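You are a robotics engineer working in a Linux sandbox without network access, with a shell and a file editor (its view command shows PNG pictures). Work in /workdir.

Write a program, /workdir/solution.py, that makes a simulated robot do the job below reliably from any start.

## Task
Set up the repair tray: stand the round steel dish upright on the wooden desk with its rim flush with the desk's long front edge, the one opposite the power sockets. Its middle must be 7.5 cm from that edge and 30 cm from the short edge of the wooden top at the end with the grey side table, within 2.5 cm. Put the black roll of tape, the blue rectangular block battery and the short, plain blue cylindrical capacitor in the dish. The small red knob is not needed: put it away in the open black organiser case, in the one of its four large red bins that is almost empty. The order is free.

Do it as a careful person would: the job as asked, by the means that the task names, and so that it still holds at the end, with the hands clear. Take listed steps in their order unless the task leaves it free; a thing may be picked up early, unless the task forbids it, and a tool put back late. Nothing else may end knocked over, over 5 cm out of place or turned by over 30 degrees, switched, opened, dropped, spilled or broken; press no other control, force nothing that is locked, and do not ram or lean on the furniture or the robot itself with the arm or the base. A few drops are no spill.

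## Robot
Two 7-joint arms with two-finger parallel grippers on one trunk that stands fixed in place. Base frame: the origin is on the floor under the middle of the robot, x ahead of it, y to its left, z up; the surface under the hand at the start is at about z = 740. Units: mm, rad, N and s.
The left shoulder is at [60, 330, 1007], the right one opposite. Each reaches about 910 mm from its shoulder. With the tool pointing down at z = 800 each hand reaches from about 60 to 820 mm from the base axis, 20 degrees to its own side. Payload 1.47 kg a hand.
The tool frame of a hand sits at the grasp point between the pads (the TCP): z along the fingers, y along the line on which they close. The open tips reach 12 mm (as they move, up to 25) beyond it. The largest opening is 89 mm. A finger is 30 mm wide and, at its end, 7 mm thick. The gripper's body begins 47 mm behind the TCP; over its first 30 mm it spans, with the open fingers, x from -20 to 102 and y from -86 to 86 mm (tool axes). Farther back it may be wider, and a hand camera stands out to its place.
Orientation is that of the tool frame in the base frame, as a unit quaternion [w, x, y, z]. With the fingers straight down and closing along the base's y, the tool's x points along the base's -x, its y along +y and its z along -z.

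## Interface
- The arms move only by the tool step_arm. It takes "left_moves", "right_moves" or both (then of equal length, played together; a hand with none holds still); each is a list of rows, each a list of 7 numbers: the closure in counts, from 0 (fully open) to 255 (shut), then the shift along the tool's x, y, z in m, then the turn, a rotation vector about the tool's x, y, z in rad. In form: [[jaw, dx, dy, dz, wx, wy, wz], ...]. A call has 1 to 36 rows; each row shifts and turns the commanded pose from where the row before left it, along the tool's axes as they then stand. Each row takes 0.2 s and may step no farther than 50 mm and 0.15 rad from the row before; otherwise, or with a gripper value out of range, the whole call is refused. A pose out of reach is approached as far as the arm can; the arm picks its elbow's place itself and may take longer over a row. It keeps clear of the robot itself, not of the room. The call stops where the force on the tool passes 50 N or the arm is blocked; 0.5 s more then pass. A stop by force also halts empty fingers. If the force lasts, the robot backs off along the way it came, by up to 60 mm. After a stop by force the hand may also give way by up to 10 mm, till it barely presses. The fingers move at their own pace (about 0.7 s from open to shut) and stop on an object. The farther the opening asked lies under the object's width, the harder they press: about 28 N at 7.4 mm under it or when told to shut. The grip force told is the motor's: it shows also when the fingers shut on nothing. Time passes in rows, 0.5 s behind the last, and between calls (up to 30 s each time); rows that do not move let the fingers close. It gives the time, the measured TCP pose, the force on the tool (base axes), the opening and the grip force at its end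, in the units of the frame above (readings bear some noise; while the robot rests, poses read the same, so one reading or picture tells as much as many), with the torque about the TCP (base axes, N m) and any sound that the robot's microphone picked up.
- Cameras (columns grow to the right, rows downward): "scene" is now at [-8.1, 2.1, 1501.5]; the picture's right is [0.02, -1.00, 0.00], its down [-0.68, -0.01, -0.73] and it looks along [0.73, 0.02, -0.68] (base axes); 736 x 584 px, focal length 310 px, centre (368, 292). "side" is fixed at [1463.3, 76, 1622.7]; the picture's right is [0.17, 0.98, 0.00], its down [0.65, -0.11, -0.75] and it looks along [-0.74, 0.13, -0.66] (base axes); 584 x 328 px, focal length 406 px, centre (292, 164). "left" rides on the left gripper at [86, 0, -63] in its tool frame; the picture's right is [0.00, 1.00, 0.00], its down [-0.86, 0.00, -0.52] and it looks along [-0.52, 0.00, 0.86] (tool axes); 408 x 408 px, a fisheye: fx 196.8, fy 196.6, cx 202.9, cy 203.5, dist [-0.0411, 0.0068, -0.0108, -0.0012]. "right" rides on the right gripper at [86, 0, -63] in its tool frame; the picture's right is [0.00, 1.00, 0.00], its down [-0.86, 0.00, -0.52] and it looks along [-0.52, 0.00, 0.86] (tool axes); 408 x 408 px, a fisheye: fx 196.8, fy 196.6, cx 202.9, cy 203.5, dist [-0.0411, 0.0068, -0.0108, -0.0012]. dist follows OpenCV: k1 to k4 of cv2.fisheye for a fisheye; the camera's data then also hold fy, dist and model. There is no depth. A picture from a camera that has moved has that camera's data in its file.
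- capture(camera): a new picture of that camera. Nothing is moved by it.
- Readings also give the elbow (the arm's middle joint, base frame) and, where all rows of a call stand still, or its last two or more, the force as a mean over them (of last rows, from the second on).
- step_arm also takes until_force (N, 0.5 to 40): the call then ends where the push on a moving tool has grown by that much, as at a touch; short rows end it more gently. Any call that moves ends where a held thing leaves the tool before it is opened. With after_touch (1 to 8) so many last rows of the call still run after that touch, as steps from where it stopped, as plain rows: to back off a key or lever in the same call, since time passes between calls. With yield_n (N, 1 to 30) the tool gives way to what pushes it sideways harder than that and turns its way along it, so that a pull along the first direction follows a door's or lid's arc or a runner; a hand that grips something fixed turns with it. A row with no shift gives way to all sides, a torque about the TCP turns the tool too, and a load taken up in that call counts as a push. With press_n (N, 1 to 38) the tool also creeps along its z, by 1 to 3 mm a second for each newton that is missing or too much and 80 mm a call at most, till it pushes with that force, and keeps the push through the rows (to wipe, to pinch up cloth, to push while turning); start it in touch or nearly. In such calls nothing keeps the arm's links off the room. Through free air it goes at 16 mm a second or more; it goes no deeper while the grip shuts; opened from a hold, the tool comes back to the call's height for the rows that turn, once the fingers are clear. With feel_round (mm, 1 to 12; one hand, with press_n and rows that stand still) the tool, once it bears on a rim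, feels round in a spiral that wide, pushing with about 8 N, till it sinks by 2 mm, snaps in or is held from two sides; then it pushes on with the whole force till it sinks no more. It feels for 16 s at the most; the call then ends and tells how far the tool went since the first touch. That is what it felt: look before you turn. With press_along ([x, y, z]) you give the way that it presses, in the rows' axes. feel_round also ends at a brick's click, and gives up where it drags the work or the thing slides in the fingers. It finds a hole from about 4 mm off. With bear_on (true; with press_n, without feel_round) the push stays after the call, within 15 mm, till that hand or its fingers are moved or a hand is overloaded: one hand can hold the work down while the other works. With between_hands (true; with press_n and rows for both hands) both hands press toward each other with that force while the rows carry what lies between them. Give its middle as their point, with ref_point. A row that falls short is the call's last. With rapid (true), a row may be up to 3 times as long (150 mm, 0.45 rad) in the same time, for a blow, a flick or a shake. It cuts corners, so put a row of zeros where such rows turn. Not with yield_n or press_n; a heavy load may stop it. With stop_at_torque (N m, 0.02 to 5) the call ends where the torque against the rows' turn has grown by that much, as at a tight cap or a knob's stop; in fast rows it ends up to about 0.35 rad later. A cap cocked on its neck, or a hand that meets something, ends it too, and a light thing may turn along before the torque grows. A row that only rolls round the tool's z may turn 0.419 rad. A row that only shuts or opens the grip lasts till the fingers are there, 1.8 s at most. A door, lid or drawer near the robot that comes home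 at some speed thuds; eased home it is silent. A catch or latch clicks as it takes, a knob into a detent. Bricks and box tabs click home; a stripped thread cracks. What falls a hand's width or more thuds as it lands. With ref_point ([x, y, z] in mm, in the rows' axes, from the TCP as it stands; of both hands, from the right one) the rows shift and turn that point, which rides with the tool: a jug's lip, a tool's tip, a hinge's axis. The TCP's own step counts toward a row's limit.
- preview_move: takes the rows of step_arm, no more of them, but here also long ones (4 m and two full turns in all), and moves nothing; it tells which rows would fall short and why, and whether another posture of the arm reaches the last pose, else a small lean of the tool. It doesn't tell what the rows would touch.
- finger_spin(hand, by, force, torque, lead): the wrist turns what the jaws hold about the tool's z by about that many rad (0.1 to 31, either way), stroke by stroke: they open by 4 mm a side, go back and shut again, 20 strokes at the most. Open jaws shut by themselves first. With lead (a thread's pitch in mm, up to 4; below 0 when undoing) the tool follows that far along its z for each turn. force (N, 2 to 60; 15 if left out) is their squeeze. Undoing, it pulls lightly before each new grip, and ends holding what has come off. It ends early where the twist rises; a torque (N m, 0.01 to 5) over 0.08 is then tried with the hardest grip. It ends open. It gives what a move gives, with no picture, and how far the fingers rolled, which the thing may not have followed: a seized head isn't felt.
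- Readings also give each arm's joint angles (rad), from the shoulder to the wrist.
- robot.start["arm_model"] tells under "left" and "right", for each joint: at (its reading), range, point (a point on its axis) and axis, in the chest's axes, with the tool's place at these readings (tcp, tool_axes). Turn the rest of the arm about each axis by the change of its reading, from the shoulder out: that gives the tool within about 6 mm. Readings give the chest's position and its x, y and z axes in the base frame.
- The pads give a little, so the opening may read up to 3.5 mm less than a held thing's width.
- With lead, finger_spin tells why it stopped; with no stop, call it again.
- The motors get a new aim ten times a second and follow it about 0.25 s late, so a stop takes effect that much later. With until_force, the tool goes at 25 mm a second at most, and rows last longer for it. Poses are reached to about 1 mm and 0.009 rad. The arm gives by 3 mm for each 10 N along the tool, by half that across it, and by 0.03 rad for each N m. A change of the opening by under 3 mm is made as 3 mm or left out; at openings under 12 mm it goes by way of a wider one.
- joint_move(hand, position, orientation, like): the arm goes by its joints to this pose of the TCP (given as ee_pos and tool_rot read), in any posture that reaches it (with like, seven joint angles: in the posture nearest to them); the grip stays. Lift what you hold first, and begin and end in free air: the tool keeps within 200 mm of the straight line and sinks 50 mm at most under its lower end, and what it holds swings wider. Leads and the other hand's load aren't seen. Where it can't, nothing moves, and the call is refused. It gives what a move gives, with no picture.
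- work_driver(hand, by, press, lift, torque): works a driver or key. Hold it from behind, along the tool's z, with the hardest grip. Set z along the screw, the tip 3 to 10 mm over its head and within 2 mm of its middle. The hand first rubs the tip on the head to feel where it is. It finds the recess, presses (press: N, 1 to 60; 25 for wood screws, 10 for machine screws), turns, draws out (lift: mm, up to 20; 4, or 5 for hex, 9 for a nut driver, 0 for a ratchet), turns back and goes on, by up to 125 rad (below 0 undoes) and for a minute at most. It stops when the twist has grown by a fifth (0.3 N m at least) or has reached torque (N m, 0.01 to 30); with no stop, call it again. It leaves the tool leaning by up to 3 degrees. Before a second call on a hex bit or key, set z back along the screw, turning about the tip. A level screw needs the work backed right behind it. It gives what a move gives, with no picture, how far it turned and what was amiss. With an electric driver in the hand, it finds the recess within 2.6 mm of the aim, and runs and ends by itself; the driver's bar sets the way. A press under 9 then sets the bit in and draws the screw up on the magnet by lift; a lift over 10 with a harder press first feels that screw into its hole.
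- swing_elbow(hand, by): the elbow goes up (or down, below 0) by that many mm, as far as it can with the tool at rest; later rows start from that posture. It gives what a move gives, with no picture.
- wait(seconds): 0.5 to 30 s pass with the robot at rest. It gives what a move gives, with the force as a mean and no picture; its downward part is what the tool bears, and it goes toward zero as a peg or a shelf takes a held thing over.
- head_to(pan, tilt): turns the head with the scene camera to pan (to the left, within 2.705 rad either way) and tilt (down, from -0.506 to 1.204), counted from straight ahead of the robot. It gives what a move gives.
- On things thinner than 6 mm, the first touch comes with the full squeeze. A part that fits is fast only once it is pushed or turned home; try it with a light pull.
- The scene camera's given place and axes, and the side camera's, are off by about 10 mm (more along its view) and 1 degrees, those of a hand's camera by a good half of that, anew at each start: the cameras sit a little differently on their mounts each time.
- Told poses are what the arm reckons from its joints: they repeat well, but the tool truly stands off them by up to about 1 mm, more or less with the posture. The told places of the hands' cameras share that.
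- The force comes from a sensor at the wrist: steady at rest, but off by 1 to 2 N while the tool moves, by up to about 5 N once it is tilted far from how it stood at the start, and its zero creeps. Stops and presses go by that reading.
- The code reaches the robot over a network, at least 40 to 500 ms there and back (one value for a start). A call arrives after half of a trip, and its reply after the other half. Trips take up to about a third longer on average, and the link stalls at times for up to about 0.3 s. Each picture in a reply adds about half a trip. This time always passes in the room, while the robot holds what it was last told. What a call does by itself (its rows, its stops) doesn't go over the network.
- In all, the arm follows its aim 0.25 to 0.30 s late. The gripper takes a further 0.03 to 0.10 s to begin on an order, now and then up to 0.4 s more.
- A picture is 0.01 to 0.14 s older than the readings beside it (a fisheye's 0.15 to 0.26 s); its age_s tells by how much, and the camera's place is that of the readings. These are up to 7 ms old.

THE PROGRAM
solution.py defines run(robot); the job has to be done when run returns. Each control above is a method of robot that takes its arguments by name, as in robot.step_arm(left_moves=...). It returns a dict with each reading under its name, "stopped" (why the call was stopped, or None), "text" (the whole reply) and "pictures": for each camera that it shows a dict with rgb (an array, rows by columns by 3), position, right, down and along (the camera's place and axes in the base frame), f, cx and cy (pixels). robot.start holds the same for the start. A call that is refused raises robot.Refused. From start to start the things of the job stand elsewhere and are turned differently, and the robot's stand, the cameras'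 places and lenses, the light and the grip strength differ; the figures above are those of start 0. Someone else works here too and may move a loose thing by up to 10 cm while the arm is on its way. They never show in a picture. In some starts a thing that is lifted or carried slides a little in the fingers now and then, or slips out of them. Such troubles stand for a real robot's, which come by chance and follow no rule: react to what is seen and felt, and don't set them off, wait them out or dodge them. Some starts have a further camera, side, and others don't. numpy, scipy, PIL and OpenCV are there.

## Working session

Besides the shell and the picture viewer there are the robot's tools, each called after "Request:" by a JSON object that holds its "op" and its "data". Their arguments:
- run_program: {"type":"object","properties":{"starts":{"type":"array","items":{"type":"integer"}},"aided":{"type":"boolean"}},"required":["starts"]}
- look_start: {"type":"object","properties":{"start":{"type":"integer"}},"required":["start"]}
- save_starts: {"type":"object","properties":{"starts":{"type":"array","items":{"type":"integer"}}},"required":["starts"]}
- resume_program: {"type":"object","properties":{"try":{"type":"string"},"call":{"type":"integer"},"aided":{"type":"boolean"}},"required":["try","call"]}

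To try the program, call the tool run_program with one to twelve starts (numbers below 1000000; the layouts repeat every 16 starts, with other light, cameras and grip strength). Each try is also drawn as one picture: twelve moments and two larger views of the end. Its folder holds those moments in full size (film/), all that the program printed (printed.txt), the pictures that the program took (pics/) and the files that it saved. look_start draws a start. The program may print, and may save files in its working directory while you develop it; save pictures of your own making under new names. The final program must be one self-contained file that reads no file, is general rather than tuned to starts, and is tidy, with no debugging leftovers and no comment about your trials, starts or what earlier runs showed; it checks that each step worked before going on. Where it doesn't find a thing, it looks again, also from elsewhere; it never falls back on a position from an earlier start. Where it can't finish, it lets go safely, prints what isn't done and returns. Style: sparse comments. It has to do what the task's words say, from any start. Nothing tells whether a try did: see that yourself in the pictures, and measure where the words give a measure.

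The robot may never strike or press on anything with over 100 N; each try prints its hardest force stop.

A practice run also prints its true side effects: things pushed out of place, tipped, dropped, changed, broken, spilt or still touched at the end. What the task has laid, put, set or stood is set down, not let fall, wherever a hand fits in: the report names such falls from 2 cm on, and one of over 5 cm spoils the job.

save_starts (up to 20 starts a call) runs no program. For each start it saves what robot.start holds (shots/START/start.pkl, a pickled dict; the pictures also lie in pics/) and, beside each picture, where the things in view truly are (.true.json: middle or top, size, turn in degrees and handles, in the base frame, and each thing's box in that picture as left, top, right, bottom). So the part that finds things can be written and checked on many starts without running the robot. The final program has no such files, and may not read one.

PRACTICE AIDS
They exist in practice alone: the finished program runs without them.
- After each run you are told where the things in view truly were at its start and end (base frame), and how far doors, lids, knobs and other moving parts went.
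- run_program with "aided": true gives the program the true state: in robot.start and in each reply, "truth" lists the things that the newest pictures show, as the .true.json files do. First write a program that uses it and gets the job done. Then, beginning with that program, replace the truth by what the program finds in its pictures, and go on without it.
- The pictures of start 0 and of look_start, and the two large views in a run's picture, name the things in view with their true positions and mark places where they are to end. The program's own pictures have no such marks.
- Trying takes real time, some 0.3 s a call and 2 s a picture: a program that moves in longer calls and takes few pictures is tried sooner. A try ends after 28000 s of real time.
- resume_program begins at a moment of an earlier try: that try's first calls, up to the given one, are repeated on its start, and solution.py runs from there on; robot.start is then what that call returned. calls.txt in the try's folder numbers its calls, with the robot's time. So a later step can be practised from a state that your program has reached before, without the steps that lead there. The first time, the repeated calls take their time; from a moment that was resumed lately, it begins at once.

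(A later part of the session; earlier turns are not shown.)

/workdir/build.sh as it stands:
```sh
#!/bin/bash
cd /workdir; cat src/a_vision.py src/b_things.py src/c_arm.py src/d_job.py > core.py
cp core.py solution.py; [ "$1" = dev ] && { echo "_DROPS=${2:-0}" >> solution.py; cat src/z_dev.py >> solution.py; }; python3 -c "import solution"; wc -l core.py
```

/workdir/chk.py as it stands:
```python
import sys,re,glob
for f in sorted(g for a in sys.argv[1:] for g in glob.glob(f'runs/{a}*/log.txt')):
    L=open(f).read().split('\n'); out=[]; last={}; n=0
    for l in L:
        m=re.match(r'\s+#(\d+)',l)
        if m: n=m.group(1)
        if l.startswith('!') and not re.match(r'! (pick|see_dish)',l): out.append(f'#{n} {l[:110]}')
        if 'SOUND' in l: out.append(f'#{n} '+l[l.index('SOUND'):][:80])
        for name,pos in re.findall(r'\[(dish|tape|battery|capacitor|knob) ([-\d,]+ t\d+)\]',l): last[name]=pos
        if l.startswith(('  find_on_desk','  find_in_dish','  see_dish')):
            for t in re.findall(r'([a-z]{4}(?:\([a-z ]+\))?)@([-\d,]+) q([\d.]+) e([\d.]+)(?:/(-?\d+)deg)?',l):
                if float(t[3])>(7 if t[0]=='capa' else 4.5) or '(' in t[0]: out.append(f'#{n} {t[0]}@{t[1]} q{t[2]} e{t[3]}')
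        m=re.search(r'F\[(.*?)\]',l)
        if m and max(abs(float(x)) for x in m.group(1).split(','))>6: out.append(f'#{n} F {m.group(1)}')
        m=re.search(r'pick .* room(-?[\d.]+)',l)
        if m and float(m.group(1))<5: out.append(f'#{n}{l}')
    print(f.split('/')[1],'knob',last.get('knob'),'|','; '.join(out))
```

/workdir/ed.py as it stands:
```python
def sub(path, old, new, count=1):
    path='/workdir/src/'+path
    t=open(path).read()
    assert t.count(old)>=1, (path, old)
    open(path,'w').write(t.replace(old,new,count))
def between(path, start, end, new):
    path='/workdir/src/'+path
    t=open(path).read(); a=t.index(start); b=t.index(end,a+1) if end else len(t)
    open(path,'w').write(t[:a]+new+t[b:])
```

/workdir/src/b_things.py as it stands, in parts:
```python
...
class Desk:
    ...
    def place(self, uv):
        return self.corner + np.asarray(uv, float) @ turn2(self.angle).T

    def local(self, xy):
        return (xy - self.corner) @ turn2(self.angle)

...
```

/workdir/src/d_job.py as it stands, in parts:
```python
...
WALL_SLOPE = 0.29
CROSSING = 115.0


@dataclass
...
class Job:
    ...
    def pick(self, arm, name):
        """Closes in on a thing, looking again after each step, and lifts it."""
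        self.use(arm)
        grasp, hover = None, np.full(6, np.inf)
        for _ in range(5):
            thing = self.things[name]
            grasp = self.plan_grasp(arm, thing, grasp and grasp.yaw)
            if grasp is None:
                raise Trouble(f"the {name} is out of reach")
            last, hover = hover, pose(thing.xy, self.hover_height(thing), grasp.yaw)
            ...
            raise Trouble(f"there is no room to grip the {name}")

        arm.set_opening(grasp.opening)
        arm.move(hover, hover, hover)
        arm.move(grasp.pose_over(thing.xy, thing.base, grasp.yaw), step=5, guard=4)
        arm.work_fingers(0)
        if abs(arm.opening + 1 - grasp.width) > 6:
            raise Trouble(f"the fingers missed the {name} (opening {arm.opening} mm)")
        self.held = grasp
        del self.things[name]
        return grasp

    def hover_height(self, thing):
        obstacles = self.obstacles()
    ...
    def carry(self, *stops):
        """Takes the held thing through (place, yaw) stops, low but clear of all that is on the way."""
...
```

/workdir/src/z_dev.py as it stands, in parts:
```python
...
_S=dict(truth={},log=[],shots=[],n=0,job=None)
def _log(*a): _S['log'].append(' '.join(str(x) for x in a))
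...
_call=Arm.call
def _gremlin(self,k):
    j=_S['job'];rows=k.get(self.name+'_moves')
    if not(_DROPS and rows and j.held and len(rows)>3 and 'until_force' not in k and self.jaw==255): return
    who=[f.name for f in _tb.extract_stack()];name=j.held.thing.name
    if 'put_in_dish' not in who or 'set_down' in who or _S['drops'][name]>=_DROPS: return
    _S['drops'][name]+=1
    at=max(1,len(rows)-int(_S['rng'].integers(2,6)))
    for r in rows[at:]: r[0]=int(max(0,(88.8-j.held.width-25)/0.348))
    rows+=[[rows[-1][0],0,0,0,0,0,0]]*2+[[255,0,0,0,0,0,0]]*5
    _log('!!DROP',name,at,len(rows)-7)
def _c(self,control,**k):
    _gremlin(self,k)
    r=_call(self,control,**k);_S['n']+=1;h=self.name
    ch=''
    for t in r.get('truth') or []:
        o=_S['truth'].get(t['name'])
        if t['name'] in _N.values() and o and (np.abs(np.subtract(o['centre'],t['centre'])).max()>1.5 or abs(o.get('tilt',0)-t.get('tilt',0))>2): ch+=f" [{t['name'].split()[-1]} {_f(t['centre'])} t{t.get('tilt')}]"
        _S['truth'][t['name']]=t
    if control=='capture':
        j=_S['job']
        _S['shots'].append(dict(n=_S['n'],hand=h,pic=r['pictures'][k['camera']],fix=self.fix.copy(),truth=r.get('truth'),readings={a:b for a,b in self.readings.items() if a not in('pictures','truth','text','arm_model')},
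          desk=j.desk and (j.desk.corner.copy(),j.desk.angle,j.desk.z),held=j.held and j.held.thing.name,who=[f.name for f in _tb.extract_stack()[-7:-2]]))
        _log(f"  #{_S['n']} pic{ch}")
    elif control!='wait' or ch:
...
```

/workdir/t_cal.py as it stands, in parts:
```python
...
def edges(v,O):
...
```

Request:
{"op": "run_program", "data": {"starts": [24,131,128,46,174], "aided": true}}

```text
start 24: the program ran to its end; ended at 236 s after 126 calls; force stops 0; side effects: none; picture: runs/018_start24/film.png
truly, at the start (base frame, mm): steel parts dish middle [510.0, 250.0, 761.0], turned -90.0 degrees; electronics desk top [600.0, 520.0, 740.0], turned -90.0 degrees; insulating tape middle [400.0, -13.0, 749.0], turned -32.0 degrees; parts dish top [510.0, 250.0, 754.0], turned -90.0 degrees; block battery middle [562.0, 18.0, 764.0], turned -77.0 degrees; large capacitor middle [576.0, 142.0, 748.0], turned 178.0 degrees; spare knob middle [475.0, 46.0, 748.0], turned -123.0 degrees; front corner bin top [740.0, -361.0, 744.0], turned -90.0 degrees; push switch bin middle [720.0, -227.0, 765.0], turned -90.0 degrees; red test lead middle [640.0, 56.0, 746.0]; front case latch middle [767.0, -193.0, 765.0], turned to 178.0 degrees (shut 0.0, open 178.0); brass potentiometer bin middle [760.0, -227.0, 765.0], turned -90.0 degrees; red probe middle [628.0, 235.0, 745.0], turned -90.0 degrees; display bin middle [760.0, -281.0, 765.0], turned -90.0 degrees; new carbon filter middle [765.0, -82.0, 745.0], turned -90.0 degrees
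truly, at the end (base frame, mm): steel parts dish middle [426.0, 154.0, 761.0], turned -91.0 degrees; electronics desk top [600.0, 520.0, 740.0], turned -90.0 degrees; insulating tape middle [443.0, 139.0, 763.0], turned -28.0 degrees; parts dish top [426.0, 154.0, 754.0], turned -91.0 degrees; block battery middle [432.0, 192.0, 778.0], turned -80.0 degrees; large capacitor middle [387.0, 160.0, 762.0], turned 154.0 degrees; spare knob middle [729.0, -359.0, 753.0], turned 158.0 degrees; front corner bin top [740.0, -361.0, 744.0], turned -90.0 degrees; soldering iron middle [656.0, 586.0, 780.0], turned -90.0 degrees; iron stand middle [655.0, 572.0, 763.0], turned -90.0 degrees; green rechargeable cell middle [646.0, 350.0, 748.0], turned -90.0 degrees; orange rechargeable cell middle [661.0, 350.0, 748.0], turned -90.0 degrees
truly, parts that move: front case latch turns from 0 (shut) to 178 (open) degrees: 178 at the start, 178 to 178 on the way, 178 at the end; meter dial turns from 0 (shut) to 270 (open) degrees: 0 at the start, 0 to 0 on the way, 0 at the end; switch plunger slides from 0 (shut) to 2 (open) mm: -0 at the start, -0 to -0 on the way, -0 at the end
Done; the dish is 3 mm from its place.

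start 131: the program ran to its end; ended at 221 s after 127 calls; force stops 0; side effects: none; picture: runs/018_start131/film.png
truly, at the start (base frame, mm): steel parts dish middle [510.0, 300.0, 761.0], turned -90.0 degrees; electronics desk top [600.0, 570.0, 740.0], turned -90.0 degrees; insulating tape middle [412.0, 53.0, 749.0], turned 175.0 degrees; parts dish top [510.0, 300.0, 754.0], turned -90.0 degrees; block battery middle [585.0, 148.0, 764.0], turned -4.0 degrees; large capacitor middle [540.0, 92.0, 748.0], turned -109.0 degrees; spare knob middle [386.0, -73.0, 748.0], turned -9.0 degrees; front corner bin top [740.0, -311.0, 744.0], turned -90.0 degrees; red probe middle [628.0, 285.0, 745.0], turned -90.0 degrees; black probe middle [670.0, 285.0, 745.0], turned -90.0 degrees; red test lead middle [640.0, 106.0, 746.0]; green rechargeable cell middle [646.0, 400.0, 748.0], turned -90.0 degrees; black test lead middle [702.0, 172.0, 746.0]; orange rechargeable cell middle [661.0, 400.0, 748.0], turned -90.0 degrees; blue rechargeable cell middle [676.0, 400.0, 748.0], turned -90.0 degrees; cell tray middle [670.0, 400.0, 744.0], turned -90.0 degrees
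truly, at the end (base frame, mm): steel parts dish middle [426.0, 202.0, 761.0], turned -90.0 degrees; electronics desk top [600.0, 570.0, 740.0], turned -90.0 degrees; insulating tape middle [442.0, 188.0, 763.0], turned 178.0 degrees; parts dish top [426.0, 202.0, 754.0], turned -90.0 degrees; block battery middle [389.0, 192.0, 778.0], turned -8.0 degrees; large capacitor middle [416.0, 240.0, 762.0], turned -60.0 degrees; spare knob middle [729.0, -310.0, 753.0], turned -49.0 degrees; front corner bin top [740.0, -311.0, 744.0], turned -90.0 degrees; soldering iron middle [656.0, 636.0, 780.0], turned -90.0 degrees; iron stand middle [655.0, 622.0, 763.0], turned -90.0 degrees; green rechargeable cell middle [646.0, 400.0, 748.0], turned -90.0 degrees; orange rechargeable cell middle [661.0, 400.0, 748.0], turned -90.0 degrees; cell tray middle [670.0, 400.0, 744.0], turned -90.0 degrees; blue rechargeable cell middle [676.0, 400.0, 748.0], turned -90.0 degrees
truly, parts that move: meter dial turns from 0 (shut) to 270 (open) degrees: 0 at the start, 0 to 0 on the way, 0 at the end; switch plunger slides from 0 (shut) to 2 (open) mm: -0 at the start, -0 to -0 on the way, -0 at the end
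Done; the dish is 3 mm from its place.

start 128: the program ran to its end; ended at 317 s after 190 calls; force stops 0; side effects: none; picture: runs/018_start128/film.png
truly, at the start (base frame, mm): steel parts dish middle [510.0, 350.0, 761.0], turned -90.0 degrees; electronics desk top [600.0, 620.0, 740.0], turned -90.0 degrees; insulating tape middle [547.0, 228.0, 749.0], turned -83.0 degrees; parts dish top [510.0, 350.0, 754.0], turned -90.0 degrees; block battery middle [411.0, 137.0, 764.0], turned -174.0 degrees; large capacitor middle [538.0, 77.0, 748.0], turned -98.0 degrees; spare knob middle [652.0, 64.0, 748.0], turned 22.0 degrees; front corner bin top [740.0, -261.0, 744.0], turned -90.0 degrees; red probe middle [628.0, 335.0, 745.0], turned -90.0 degrees; red test lead middle [640.0, 156.0, 746.0]; black probe middle [670.0, 335.0, 745.0], turned -90.0 degrees; black test lead middle [702.0, 222.0, 746.0]; green rechargeable cell middle [646.0, 450.0, 748.0], turned -90.0 degrees; orange rechargeable cell middle [661.0, 450.0, 748.0], turned -90.0 degrees; blue rechargeable cell middle [676.0, 450.0, 748.0], turned -90.0 degrees; cell tray middle [670.0, 450.0, 744.0], turned -90.0 degrees
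truly, at the end (base frame, mm): steel parts dish middle [427.0, 252.0, 761.0], turned -91.0 degrees; electronics desk top [600.0, 620.0, 740.0], turned -90.0 degrees; insulating tape middle [416.0, 269.0, 763.0], turned -92.0 degrees; parts dish top [427.0, 252.0, 754.0], turned -91.0 degrees; block battery middle [463.0, 258.0, 778.0], turned 167.0 degrees; large capacitor middle [461.0, 211.0, 762.0], turned 119.0 degrees; spare knob middle [730.0, -260.0, 753.0], turned -81.0 degrees; front corner bin top [740.0, -261.0, 744.0], turned -90.0 degrees; green rechargeable cell middle [646.0, 450.0, 748.0], turned -90.0 degrees; soldering iron middle [656.0, 686.0, 780.0], turned -90.0 degrees; orange rechargeable cell middle [661.0, 450.0, 748.0], turned -90.0 degrees; iron stand middle [655.0, 672.0, 763.0], turned -90.0 degrees; cell tray middle [670.0, 450.0, 744.0], turned -90.0 degrees; blue rechargeable cell middle [676.0, 450.0, 748.0], turned -90.0 degrees; purple rechargeable cell middle [691.0, 450.0, 748.0], turned -90.0 degrees; red probe middle [628.0, 335.0, 745.0], turned -90.0 degrees
truly, parts that move: meter dial turns from 0 (shut) to 270 (open) degrees: 0 at the start, 0 to 0 on the way, 0 at the end; front case latch turns from 0 (shut) to 178 (open) degrees: 178 at the start, 178 to 178 on the way, 178 at the end; switch plunger slides from 0 (shut) to 2 (open) mm: -0 at the start, -0 to -0 on the way, -0 at the end
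Trouble: left arm: stopped in row 5 (left hand): the held thing left the tool; the commanded pose is now the measured one
Trouble: the fingers missed the capacitor (opening 0.0 mm)
Trouble: left arm: stopped in row 11 (left hand): the held thing left the tool; the commanded pose is now the measured one
Done; the dish is 5 mm from its place.

start 46: the program ran to its end; ended at 237 s after 128 calls; force stops 0; side effects: none; picture: runs/018_start46/film.png
truly, at the start (base frame, mm): steel parts dish middle [410.0, 300.0, 761.0], turned -90.0 degrees; electronics desk top [500.0, 570.0, 740.0], turned -90.0 degrees; insulating tape middle [288.0, 136.0, 749.0], turned 15.0 degrees; parts dish top [410.0, 300.0, 754.0], turned -90.0 degrees; block battery middle [443.0, 43.0, 764.0], turned 131.0 degrees; large capacitor middle [319.0, 66.0, 748.0], turned -8.0 degrees; spare knob middle [417.0, 100.0, 748.0], turned -24.0 degrees; front corner bin top [640.0, -311.0, 744.0], turned -90.0 degrees; red probe middle [528.0, 285.0, 745.0], turned -90.0 degrees; green rechargeable cell middle [546.0, 400.0, 748.0], turned -90.0 degrees; orange rechargeable cell middle [561.0, 400.0, 748.0], turned -90.0 degrees; black probe middle [570.0, 285.0, 745.0], turned -90.0 degrees; blue rechargeable cell middle [576.0, 400.0, 748.0], turned -90.0 degrees; cell tray middle [570.0, 400.0, 744.0], turned -90.0 degrees; purple rechargeable cell middle [591.0, 400.0, 748.0], turned -90.0 degrees; red test lead middle [540.0, 106.0, 746.0]
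truly, at the end (base frame, mm): steel parts dish middle [325.0, 204.0, 761.0], turned -89.0 degrees; electronics desk top [500.0, 570.0, 740.0], turned -90.0 degrees; insulating tape middle [341.0, 188.0, 763.0], turned 18.0 degrees; parts dish top [325.0, 204.0, 754.0], turned -89.0 degrees; block battery middle [338.0, 240.0, 778.0], turned 87.0 degrees; large capacitor middle [294.0, 225.0, 762.0], turned -25.0 degrees; spare knob middle [630.0, -311.0, 753.0], turned -120.0 degrees; front corner bin top [640.0, -311.0, 744.0], turned -90.0 degrees; soldering iron middle [556.0, 636.0, 780.0], turned -90.0 degrees; iron stand middle [555.0, 622.0, 763.0], turned -90.0 degrees; green rechargeable cell middle [546.0, 400.0, 748.0], turned -90.0 degrees; orange rechargeable cell middle [561.0, 400.0, 748.0], turned -90.0 degrees; blue rechargeable cell middle [576.0, 400.0, 748.0], turned -90.0 degrees; cell tray middle [570.0, 400.0, 744.0], turned -90.0 degrees; blinker kit board middle [620.0, 465.0, 746.0], turned -90.0 degrees; purple rechargeable cell middle [591.0, 400.0, 748.0], turned -90.0 degrees
truly, parts that move: meter dial turns from 0 (shut) to 270 (open) degrees: 0 at the start, 0 to 0 on the way, 0 at the end; switch plunger slides from 0 (shut) to 2 (open) mm: -0 at the start, -0 to -0 on the way, -0 at the end
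Done; the dish is 3 mm from its place.

start 174: the program ran to its end; ended at 223 s after 123 calls; force stops 0; side effects: none; picture: runs/018_start174/film.png
truly, at the start (base frame, mm): steel parts dish middle [410.0, 300.0, 761.0], turned -90.0 degrees; electronics desk top [500.0, 570.0, 740.0], turned -90.0 degrees; insulating tape middle [288.0, 136.0, 749.0], turned 15.0 degrees; parts dish top [410.0, 300.0, 754.0], turned -90.0 degrees; block battery middle [443.0, 43.0, 764.0], turned 131.0 degrees; large capacitor middle [319.0, 66.0, 748.0], turned -8.0 degrees; spare knob middle [417.0, 100.0, 748.0], turned -24.0 degrees; front corner bin top [640.0, -311.0, 744.0], turned -90.0 degrees; red probe middle [528.0, 285.0, 745.0], turned -90.0 degrees; black probe middle [570.0, 285.0, 745.0], turned -90.0 degrees; green rechargeable cell middle [546.0, 400.0, 748.0], turned -90.0 degrees; orange rechargeable cell middle [561.0, 400.0, 748.0], turned -90.0 degrees; blue rechargeable cell middle [576.0, 400.0, 748.0], turned -90.0 degrees; cell tray middle [570.0, 400.0, 744.0], turned -90.0 degrees; purple rechargeable cell middle [591.0, 400.0, 748.0], turned -90.0 degrees; black test lead middle [602.0, 172.0, 746.0]
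truly, at the end (base frame, mm): steel parts dish middle [326.0, 202.0, 761.0], turned -90.0 degrees; electronics desk top [500.0, 570.0, 740.0], turned -90.0 degrees; insulating tape middle [343.0, 186.0, 763.0], turned 17.0 degrees; parts dish top [326.0, 202.0, 754.0], turned -90.0 degrees; block battery middle [333.0, 239.0, 778.0], turned 101.0 degrees; large capacitor middle [289.0, 210.0, 762.0], turned -13.0 degrees; spare knob middle [632.0, -309.0, 753.0], turned -137.0 degrees; front corner bin top [640.0, -311.0, 744.0], turned -90.0 degrees; soldering iron middle [556.0, 636.0, 780.0], turned -90.0 degrees; iron stand middle [555.0, 622.0, 763.0], turned -90.0 degrees; green rechargeable cell middle [546.0, 400.0, 748.0], turned -90.0 degrees; orange rechargeable cell middle [561.0, 400.0, 748.0], turned -90.0 degrees; blue rechargeable cell middle [576.0, 400.0, 748.0], turned -90.0 degrees; cell tray middle [570.0, 400.0, 744.0], turned -90.0 degrees; blinker kit board middle [620.0, 465.0, 746.0], turned -90.0 degrees; purple rechargeable cell middle [591.0, 400.0, 748.0], turned -90.0 degrees
truly, parts that move: meter dial turns from 0 (shut) to 270 (open) degrees: 0 at the start, 0 to 0 on the way, 0 at the end; front case latch turns from 0 (shut) to 178 (open) degrees: 178 at the start, 178 to 178 on the way, 178 at the end; switch plunger slides from 0 (shut) to 2 (open) mm: -0 at the start, -0 to -0 on the way, -0 at the end
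Done; the dish is 2 mm from its place.
```

```bash
cd /workdir; python3 chk.py 018 | cut -c1-700; grep -B7 -A3 "^! put_in_dish" runs/018_start128/log.txt | cut -c1-200
```

```text
018_start128 knob 730,-260,753 t0 | #40  pick right knob w20 o48 room4.7; #58 ! put_in_dish left arm: stopped in row 5 (left hand): the held thing left the tool; the commanded pose is now ; #91 ! put_in_dish the fingers missed the capacitor (opening 0.0 mm); #106 ! put_in_dish left arm: stopped in row 11 (left hand): the held thing left the tool; the commanded pose is now
018_start131 knob 729,-309,753 t1 | 
018_start174 knob 632,-309,753 t1 | 
018_start24 knob 729,-359,754 t0 | #31 knob(lying)@474,48,740 q0.75 e2.2; #40 knob(skirt down)@473,47,740 q0.88 e2.5
018_start46 knob 630,-310,754 t1 | 
  find_on_desk tape@546,228,741 q0.90 e0.9 | capa@531,78,741 q0.92 e1.4/1deg
  #55 112.8s l 546,229,820 y-0.73 o88.8 F[-0.1, 0.2, -0.1] 
  #56 115.8s l 547,227,764 y-0.73 o88.8 F[-0.2, 0.3, 0.0] 
  #57 117.5s l 547,227,764 y-0.73 o60.8 F[-0.2, 0.4, 0.1] 
  pick left tape w62 o88.8 room16.2
  plan_in_dish ('16,-14', np.float64(-0.78))
  #58 119.5s l 535,282,821 y-0.75 o0.0 F[0.0, 0.2, 0.3] stopped in row 5 (left hand): the held thing left the tool; the commanded pose is now the  [tape 545,231,749 t0]
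! put_in_dish left arm: stopped in row 5 (left hand): the held thing left the tool; the commanded pose is now the measured one
> let_go []
  #59 121.3s l 535,282,821 y-0.75 o16.0 F[0.0, 0.1, 0.1] 
  #60 123.1s l 535,282,856 y-0.75 o16.0 F[0.1, 0.3, -0.3] 
--
  #86 162.5s l 532,78,814 y-0.15 o88.8 F[0.3, 0.0, 0.1] 
  #88 pic
  find_on_desk capa@532,78,741 q0.88 e0.5/0deg
  #89 165.8s l 532,78,813 y-0.13 o43.5 F[0.4, 0.0, -0.1] 
  #90 168.2s l 532,77,769 y-0.14 o43.5 F[-0.3, 0.1, 0.0]  [capacitor 513,29,748 t100]
  #91 169.8s l 532,77,769 y-0.14 o0.0 F[0.0, 0.2, -0.1] 
! pick the fingers missed the capacitor (opening 0.0 mm)
! put_in_dish the fingers missed the capacitor (opening 0.0 mm)
> let_go []
  #92 171.4s l 532,77,769 y-0.14 o16.0 F[0.1, 0.3, 0.1] 
  #93 173.1s l 531,78,856 y-0.14 o16.0 F[0.1, 0.3, -0.1] 
--
  find_on_desk capa@506,28,741 q0.86 e1.0/1deg
  #103 186.1s l 506,28,813 y0.10 o44.0 F[0.0, 0.1, -0.1] 
  #104 188.5s l 507,28,768 y0.10 o44.0 F[0.0, 0.1, 0.1] 
  #105 190.1s l 506,28,768 y0.10 o16.5 F[-0.2, 0.1, -0.2] 
  pick left capacitor w16 o44 room50.0
  plan_in_dish ('26,-28', np.float64(0.77))
  #106 193.4s l 532,288,825 y0.69 o0.0 F[-0.5, -0.1, -0.5] stopped in row 11 (left hand): the held thing left the tool; the commanded pose is now the [capacitor 524,242,748 t32]
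! put_in_dish left arm: stopped in row 11 (left hand): the held thing left the tool; the commanded pose is now the measured one
> let_go []
  #107 194.8s l 532,287,825 y0.69 o16.0 F[-0.3, 0.1, -0.3] 
  #108 195.8s l 531,287,856 y0.69 o16.0 F[-0.1, 0.0, -0.2] 
```

```bash
cd /workdir; python3 - <<'E'
from ed import *
sub('d_job.py','''        self.held = grasp
        del self.things[name]
        return grasp
''','''        self.held = grasp
        del self.things[name]
        self.carry((self.desk.place(np.maximum(self.desk.local(thing.xy), EDGE_MARGIN)), grasp.yaw))
        return grasp
''')
sub('d_job.py','''looking again after each step, and lifts it."""''','''looking again after each step, and lifts it away from the desk's edges."""''')
sub('d_job.py','''CROSSING = 115.0
''','''CROSSING = 115.0
EDGE_MARGIN = 85.0
''')
between('z_dev.py','def _gremlin','def _c(','''def _gremlin(self,k):
    j=_S['job'];rows=k.get(self.name+'_moves')
    if not(_DROPS and rows and len(rows)>3 and 'until_force' not in k and self.jaw==255): return
    who=[f.name for f in _tb.extract_stack()];name=j.held.thing.name if j.held else 'dish'
    if 'set_down' in who or 'pick' in who or _S['drops'][name]>=1: return
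    if _DROPS==1 and 'put_in_dish' not in who: return
    if _DROPS==2 and not('stow_knob' in who or 'move_dish' in who): return
    if _DROPS==3 and 'put_in_dish' not in who and 'stow_knob' not in who: return
    _S['drops'][name]+=1;w=j.held.width if j.held else 0
    at=max(1,len(rows)-int(_S['rng'].integers(2,6)))
    if name=='knob': at=max(1,len(rows)-int(_S['rng'].integers(10,14)))
    elif _DROPS==3: at=int(_S['rng'].integers(1,len(rows)))
    for r in rows[at:]: r[0]=int(max(0,(88.8-w-25)/0.348))
    rows+=[[rows[-1][0],0,0,0,0,0,0]]*2+[[255,0,0,0,0,0,0]]*5
    del rows[36:]
    _log('!!DROP',name,at,len(rows)-7)
_ways=Job.ways_to_do
def _w(self,name):
    for m,a in _ways(self,name):
        if _DROPS==2 and name=='knob' and not _S['drops']['pass'] and getattr(a,'func',None)==self.pass_on and a.args[0] is self.left: _S['drops']['pass']=1;m+=40
        yield m,a
Job.ways_to_do=_w
''')
E
./build.sh dev 2
```

```text
1354 core.py
```

Request:
{"op": "run_program", "data": {"starts": [32,33,34,35], "aided": true}}

```text
start 32: the program ran to its end; ended at 285 s after 162 calls; force stops 0; side effects: none; picture: runs/019_start32/film.png
truly, at the start (base frame, mm): steel parts dish middle [510.0, 350.0, 761.0], turned -90.0 degrees; electronics desk top [600.0, 620.0, 740.0], turned -90.0 degrees; insulating tape middle [547.0, 228.0, 749.0], turned -83.0 degrees; parts dish top [510.0, 350.0, 754.0], turned -90.0 degrees; block battery middle [411.0, 137.0, 764.0], turned -174.0 degrees; large capacitor middle [538.0, 77.0, 748.0], turned -98.0 degrees; spare knob middle [652.0, 64.0, 748.0], turned 22.0 degrees; front corner bin top [740.0, -261.0, 744.0], turned -90.0 degrees; red probe middle [628.0, 335.0, 745.0], turned -90.0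 degrees; black probe middle [670.0, 335.0, 745.0], turned -90.0 degrees; green rechargeable cell middle [646.0, 450.0, 748.0], turned -90.0 degrees
truly, at the end (base frame, mm): steel parts dish middle [427.0, 252.0, 761.0], turned -91.0 degrees; electronics desk top [600.0, 620.0, 740.0], turned -90.0 degrees; insulating tape middle [439.0, 233.0, 763.0], turned -87.0 degrees; parts dish top [427.0, 252.0, 754.0], turned -91.0 degrees; block battery middle [387.0, 236.0, 778.0], turned -177.0 degrees; large capacitor middle [419.0, 267.0, 762.0], turned 130.0 degrees; spare knob middle [730.0, -258.0, 753.0], turned 61.0 degrees; front corner bin top [740.0, -261.0, 744.0], turned -90.0 degrees; green rechargeable cell middle [646.0, 450.0, 748.0], turned -90.0 degrees; soldering iron middle [656.0, 686.0, 780.0], turned -90.0 degrees; orange rechargeable cell middle [661.0, 450.0, 748.0], turned -90.0 degrees; iron stand middle [655.0, 672.0, 763.0], turned -90.0 degrees; cell tray middle [670.0, 450.0, 744.0], turned -90.0 degrees; blue rechargeable cell middle [676.0, 450.0, 748.0], turned -90.0 degrees; purple rechargeable cell middle [691.0, 450.0, 748.0], turned -90.0 degrees; red probe middle [628.0, 335.0, 745.0], turned -90.0 degrees
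truly, parts that move: meter dial turns from 0 (shut) to 270 (open) degrees: 0 at the start, 0 to 0 on the way, 0 at the end; switch plunger slides from 0 (shut) to 2 (open) mm: -0 at the start, -0 to -0 on the way, -0 at the end
Trouble: the knob slipped out
Done; the dish is 3 mm from its place.

start 33: the program ran to its end; ended at 297 s after 172 calls; force stops 0; side effects: none; picture: runs/019_start33/film.png
truly, at the start (base frame, mm): steel parts dish middle [510.0, 350.0, 761.0], turned -90.0 degrees; electronics desk top [600.0, 620.0, 740.0], turned -90.0 degrees; insulating tape middle [481.0, 208.0, 749.0], turned 168.0 degrees; parts dish top [510.0, 350.0, 754.0], turned -90.0 degrees; block battery middle [547.0, 38.0, 764.0], turned 134.0 degrees; large capacitor middle [427.0, 93.0, 748.0], turned -36.0 degrees; spare knob middle [392.0, 18.0, 748.0], turned 68.0 degrees; front corner bin top [740.0, -261.0, 744.0], turned -90.0 degrees; red probe middle [628.0, 335.0, 745.0], turned -90.0 degrees; red test lead middle [640.0, 156.0, 746.0]; black probe middle [670.0, 335.0, 745.0], turned -90.0 degrees; green rechargeable cell middle [646.0, 450.0, 748.0], turned -90.0 degrees; push switch bin middle [720.0, -127.0, 765.0], turned -90.0 degrees; orange rechargeable cell middle [661.0, 450.0, 748.0], turned -90.0 degrees; blue rechargeable cell middle [676.0, 450.0, 748.0], turned -90.0 degrees; cell tray middle [670.0, 450.0, 744.0], turned -90.0 degrees
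truly, at the end (base frame, mm): steel parts dish middle [430.0, 255.0, 761.0], turned -89.0 degrees; electronics desk top [600.0, 620.0, 740.0], turned -90.0 degrees; insulating tape middle [415.0, 268.0, 763.0], turned 170.0 degrees; parts dish top [430.0, 255.0, 754.0], turned -89.0 degrees; block battery middle [463.0, 267.0, 778.0], turned -173.0 degrees; large capacitor middle [462.0, 232.0, 762.0], turned -45.0 degrees; spare knob middle [731.0, -261.0, 753.0], turned 22.0 degrees; front corner bin top [740.0, -261.0, 744.0], turned -90.0 degrees; green rechargeable cell middle [646.0, 450.0, 748.0], turned -90.0 degrees; soldering iron middle [656.0, 686.0, 780.0], turned -90.0 degrees; orange rechargeable cell middle [661.0, 450.0, 748.0], turned -90.0 degrees; iron stand middle [655.0, 672.0, 763.0], turned -90.0 degrees; cell tray middle [670.0, 450.0, 744.0], turned -90.0 degrees; blue rechargeable cell middle [676.0, 450.0, 748.0], turned -90.0 degrees; purple rechargeable cell middle [691.0, 450.0, 748.0], turned -90.0 degrees; red probe middle [628.0, 335.0, 745.0], turned -90.0 degrees
truly, parts that move: meter dial turns from 0 (shut) to 270 (open) degrees: 0 at the start, 0 to 0 on the way, 0 at the end; switch plunger slides from 0 (shut) to 2 (open) mm: -0 at the start, -0 to -0 on the way, -0 at the end
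Trouble: the knob slipped out
Done; the dish is 7 mm from its place.

start 34: the program ran to its end; ended at 282 s after 159 calls; force stops 0; side effects: none; picture: runs/019_start34/film.png
truly, at the start (base frame, mm): steel parts dish middle [410.0, 350.0, 761.0], turned -90.0 degrees; electronics desk top [500.0, 620.0, 740.0], turned -90.0 degrees; insulating tape middle [364.0, 90.0, 749.0], turned -12.0 degrees; parts dish top [410.0, 350.0, 754.0], turned -90.0 degrees; block battery middle [442.0, 108.0, 764.0], turned 65.0 degrees; large capacitor middle [485.0, 130.0, 748.0], turned -159.0 degrees; spare knob middle [288.0, 36.0, 748.0], turned -135.0 degrees; front corner bin top [640.0, -261.0, 744.0], turned -90.0 degrees; green rechargeable cell middle [546.0, 450.0, 748.0], turned -90.0 degrees; orange rechargeable cell middle [561.0, 450.0, 748.0], turned -90.0 degrees; blue rechargeable cell middle [576.0, 450.0, 748.0], turned -90.0 degrees; cell tray middle [570.0, 450.0, 744.0], turned -90.0 degrees; purple rechargeable cell middle [591.0, 450.0, 748.0], turned -90.0 degrees; red probe middle [528.0, 335.0, 745.0], turned -90.0 degrees; black probe middle [570.0, 335.0, 745.0], turned -90.0 degrees; blinker kit board middle [620.0, 515.0, 746.0], turned -90.0 degrees
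truly, at the end (base frame, mm): steel parts dish middle [321.0, 254.0, 761.0], turned -82.0 degrees; electronics desk top [500.0, 620.0, 740.0], turned -90.0 degrees; insulating tape middle [303.0, 263.0, 763.0], turned -3.0 degrees; parts dish top [321.0, 254.0, 754.0], turned -82.0 degrees; block battery middle [327.0, 215.0, 778.0], turned 112.0 degrees; large capacitor middle [356.0, 240.0, 762.0], turned 164.0 degrees; spare knob middle [631.0, -259.0, 753.0], turned 142.0 degrees; front corner bin top [640.0, -261.0, 744.0], turned -90.0 degrees; green rechargeable cell middle [546.0, 450.0, 748.0], turned -90.0 degrees; soldering iron middle [556.0, 686.0, 780.0], turned -90.0 degrees; orange rechargeable cell middle [561.0, 450.0, 748.0], turned -90.0 degrees; blue rechargeable cell middle [576.0, 450.0, 748.0], turned -90.0 degrees; iron stand middle [555.0, 672.0, 763.0], turned -90.0 degrees; cell tray middle [570.0, 450.0, 744.0], turned -90.0 degrees; purple rechargeable cell middle [591.0, 450.0, 748.0], turned -90.0 degrees; blinker kit board middle [620.0, 515.0, 746.0], turned -90.0 degrees
truly, parts that move: meter dial turns from 0 (shut) to 270 (open) degrees: 0 at the start, 0 to 0 on the way, 0 at the end; front case latch turns from 0 (shut) to 178 (open) degrees: 178 at the start, 178 to 178 on the way, 178 at the end; switch plunger slides from 0 (shut) to 2 (open) mm: -0 at the start, -0 to -0 on the way, -0 at the end
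Trouble: the knob slipped out
Done; the dish is 4 mm from its place.

start 35: the program ran to its end; ended at 323 s after 183 calls; force stops 0; side effects: none; picture: runs/019_start35/film.png
truly, at the start (base frame, mm): steel parts dish middle [510.0, 300.0, 761.0], turned -90.0 degrees; electronics desk top [600.0, 570.0, 740.0], turned -90.0 degrees; insulating tape middle [412.0, 53.0, 749.0], turned 175.0 degrees; parts dish top [510.0, 300.0, 754.0], turned -90.0 degrees; block battery middle [585.0, 148.0, 764.0], turned -4.0 degrees; large capacitor middle [540.0, 92.0, 748.0], turned -109.0 degrees; spare knob middle [386.0, -73.0, 748.0], turned -9.0 degrees; front corner bin top [740.0, -311.0, 744.0], turned -90.0 degrees; push switch bin middle [720.0, -177.0, 765.0], turned -90.0 degrees; red probe middle [628.0, 285.0, 745.0], turned -90.0 degrees; brass potentiometer bin middle [760.0, -177.0, 765.0], turned -90.0 degrees; front case latch middle [767.0, -143.0, 765.0], turned to 178.0 degrees (shut 0.0, open 178.0); red test lead middle [640.0, 106.0, 746.0]; black probe middle [670.0, 285.0, 745.0], turned -90.0 degrees; display bin middle [760.0, -231.0, 765.0], turned -90.0 degrees; green rechargeable cell middle [646.0, 400.0, 748.0], turned -90.0 degrees
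truly, at the end (base frame, mm): steel parts dish middle [426.0, 202.0, 761.0], turned -92.0 degrees; electronics desk top [600.0, 570.0, 740.0], turned -90.0 degrees; insulating tape middle [441.0, 188.0, 763.0], turned 178.0 degrees; parts dish top [426.0, 202.0, 754.0], turned -92.0 degrees; block battery middle [390.0, 190.0, 778.0], turned -8.0 degrees; large capacitor middle [416.0, 241.0, 762.0], turned -60.0 degrees; front corner bin top [740.0, -311.0, 744.0], turned -90.0 degrees; soldering iron middle [656.0, 636.0, 780.0], turned -90.0 degrees; iron stand middle [655.0, 622.0, 763.0], turned -90.0 degrees; green rechargeable cell middle [646.0, 400.0, 748.0], turned -90.0 degrees; orange rechargeable cell middle [661.0, 400.0, 748.0], turned -90.0 degrees; cell tray middle [670.0, 400.0, 744.0], turned -90.0 degrees; blue rechargeable cell middle [676.0, 400.0, 748.0], turned -90.0 degrees; purple rechargeable cell middle [691.0, 400.0, 748.0], turned -90.0 degrees
truly, parts that move: front case latch turns from 0 (shut) to 178 (open) degrees: 178 at the start, 178 to 178 on the way, 178 at the end; meter dial turns from 0 (shut) to 270 (open) degrees: 0 at the start, 0 to 0 on the way, 0 at the end; switch plunger slides from 0 (shut) to 2 (open) mm: -0 at the start, -0 to -0 on the way, -0 at the end
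Trouble: the knob slipped out
Done; the dish is 3 mm from its place.
```

```bash
cd /workdir; python3 chk.py 019 | cut -c1-700; grep -A12 "DROP dish" runs/019_start33/log.txt | cut -c1-200; grep -h "^>" runs/019_start35/log.txt | tr '\n' ' '; grep "knob" runs/019_start35/log.txt | tail -12 | cut -c1-200
```

```text
019_start32 knob 730,-259,753 t1 | #39  pick left knob w20 o48 room3.4; #57 !!DROP knob 1 13; #58 ! stow_knob the knob slipped out; #144 batt@470,338,754 q0.92 e5.0; #151 !!DROP dish 7 9; #161 batt@378,231,754 q0.84 e10.5
019_start33 knob 732,-261,754 t0 | #35 capa(standing)@545,39,740 q0.57 e128.2; #60 !!DROP knob 8 21; #61 ! stow_knob the knob slipped out; #115 !!DROP dish 4 9
019_start34 knob 632,-259,753 t1 | #55 !!DROP knob 7 19; #56 ! stow_knob the knob slipped out; #91 !!DROP dish 5 9; #145  pick left capacitor w16 o30 room4.1
019_start35 knob 729,-308,753 t87 | #59 !!DROP knob 8 19; #60 ! stow_knob the knob slipped out; #71 knob(lying)@619,-47,740 q0.90 e0.2; #99 !!DROP dish 9 14; #182 batt@385,189,754 q0.94 e4.6
!!DROP dish 4 9
  #116 217.4s l 391,187,798 y-0.52 o6.1 F[1.4, 3.1, 2.8]  [dish 430,255,764 t4] [tape 415,268,766 t4]
  #117 218.5s l 391,186,799 y-0.52 o5.5 F[0.7, 2.6, 3.2] stopped in row 3 (left hand): the force on the tool changed by as much as was asked; the c [dish 429,254,762 t2]
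  #118 220.1s l 390,186,797 y-0.52 o26.1 F[-0.7, 0.0, 0.3]  [tape 415,268,763 t0]
  #119 221.2s l 382,172,853 y-0.52 o26.1 F[-0.3, 0.0, 0.1] 
> survey []
  #120 223.3s l 514,118,967 y-0.00 o88.7 F[-0.5, 0.1, -0.7] 
  #122 pic
  find_on_desk dish@432,254,740 q0.89 e2.2 | capa@424,87,740 q0.91 e1.0/-1deg
  #123 227.2s l 365,254,877 y0.00 o88.7 F[-0.6, 0.0, 0.0] 
  #125 pic
  find_in_dish tape@415,267,754 q0.85 e1.1
  #126 231.1s l 436,11,887 y0.00 o88.7 F[-0.3, -0.1, 0.2] 
> survey [] > pass_on ['knob'] > survey [] > stow_knob [] > let_go [] > survey [] > stow_knob [] > survey [] > move_dish [] > survey [] > move_dish [] > survey [] > put_in_dish ['tape'] > survey [] > put_in_dish ['capacitor'] > survey [] > put_in_dish ['battery'] > survey [] !!DROP knob 8 19
  #60 122.2s r 729,-310,832 y-0.01 o0.0 F[-0.4, 0.3, -0.1]  [knob 619,-47,748 t87]
! stow_knob the knob slipped out
  find_on_desk dish@511,298,740 q0.88 e2.1 | tape@412,53,740 q0.94 e0.4 | batt@585,149,740 q0.90 e0.6/-2deg | capa@533,94,740 q0.96 e1.1/-1deg | knob@619,-45,740 q0.86 e2.4
> stow_knob []
  find_on_desk knob(lying)@619,-47,740 q0.90 e0.2/82deg
  find_on_desk knob@619,-47,740 q0.90 e0.1
  #78 152.8s r 619,-15,797 y-0.90 o20.1 F[-0.5, 0.2, 0.1]  [knob 619,-14,776 t87]
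  pick right knob w20 o48 room46.8
  #79 156.8s r 729,-308,833 y-0.00 o20.1 F[-0.3, 0.0, 0.0]  [knob 729,-308,812 t87]
  #82 159.4s r 730,-311,833 y-0.01 o20.1 F[0.0, 0.3, -0.2]  [knob 729,-310,811 t87]
  #83 163.0s r 730,-308,774 y0.00 o20.1 F[-0.3, 0.2, 0.1]  [knob 729,-308,753 t87]
```

```bash
cd /workdir; ./build.sh dev 3
```

```text
1354 core.py
```

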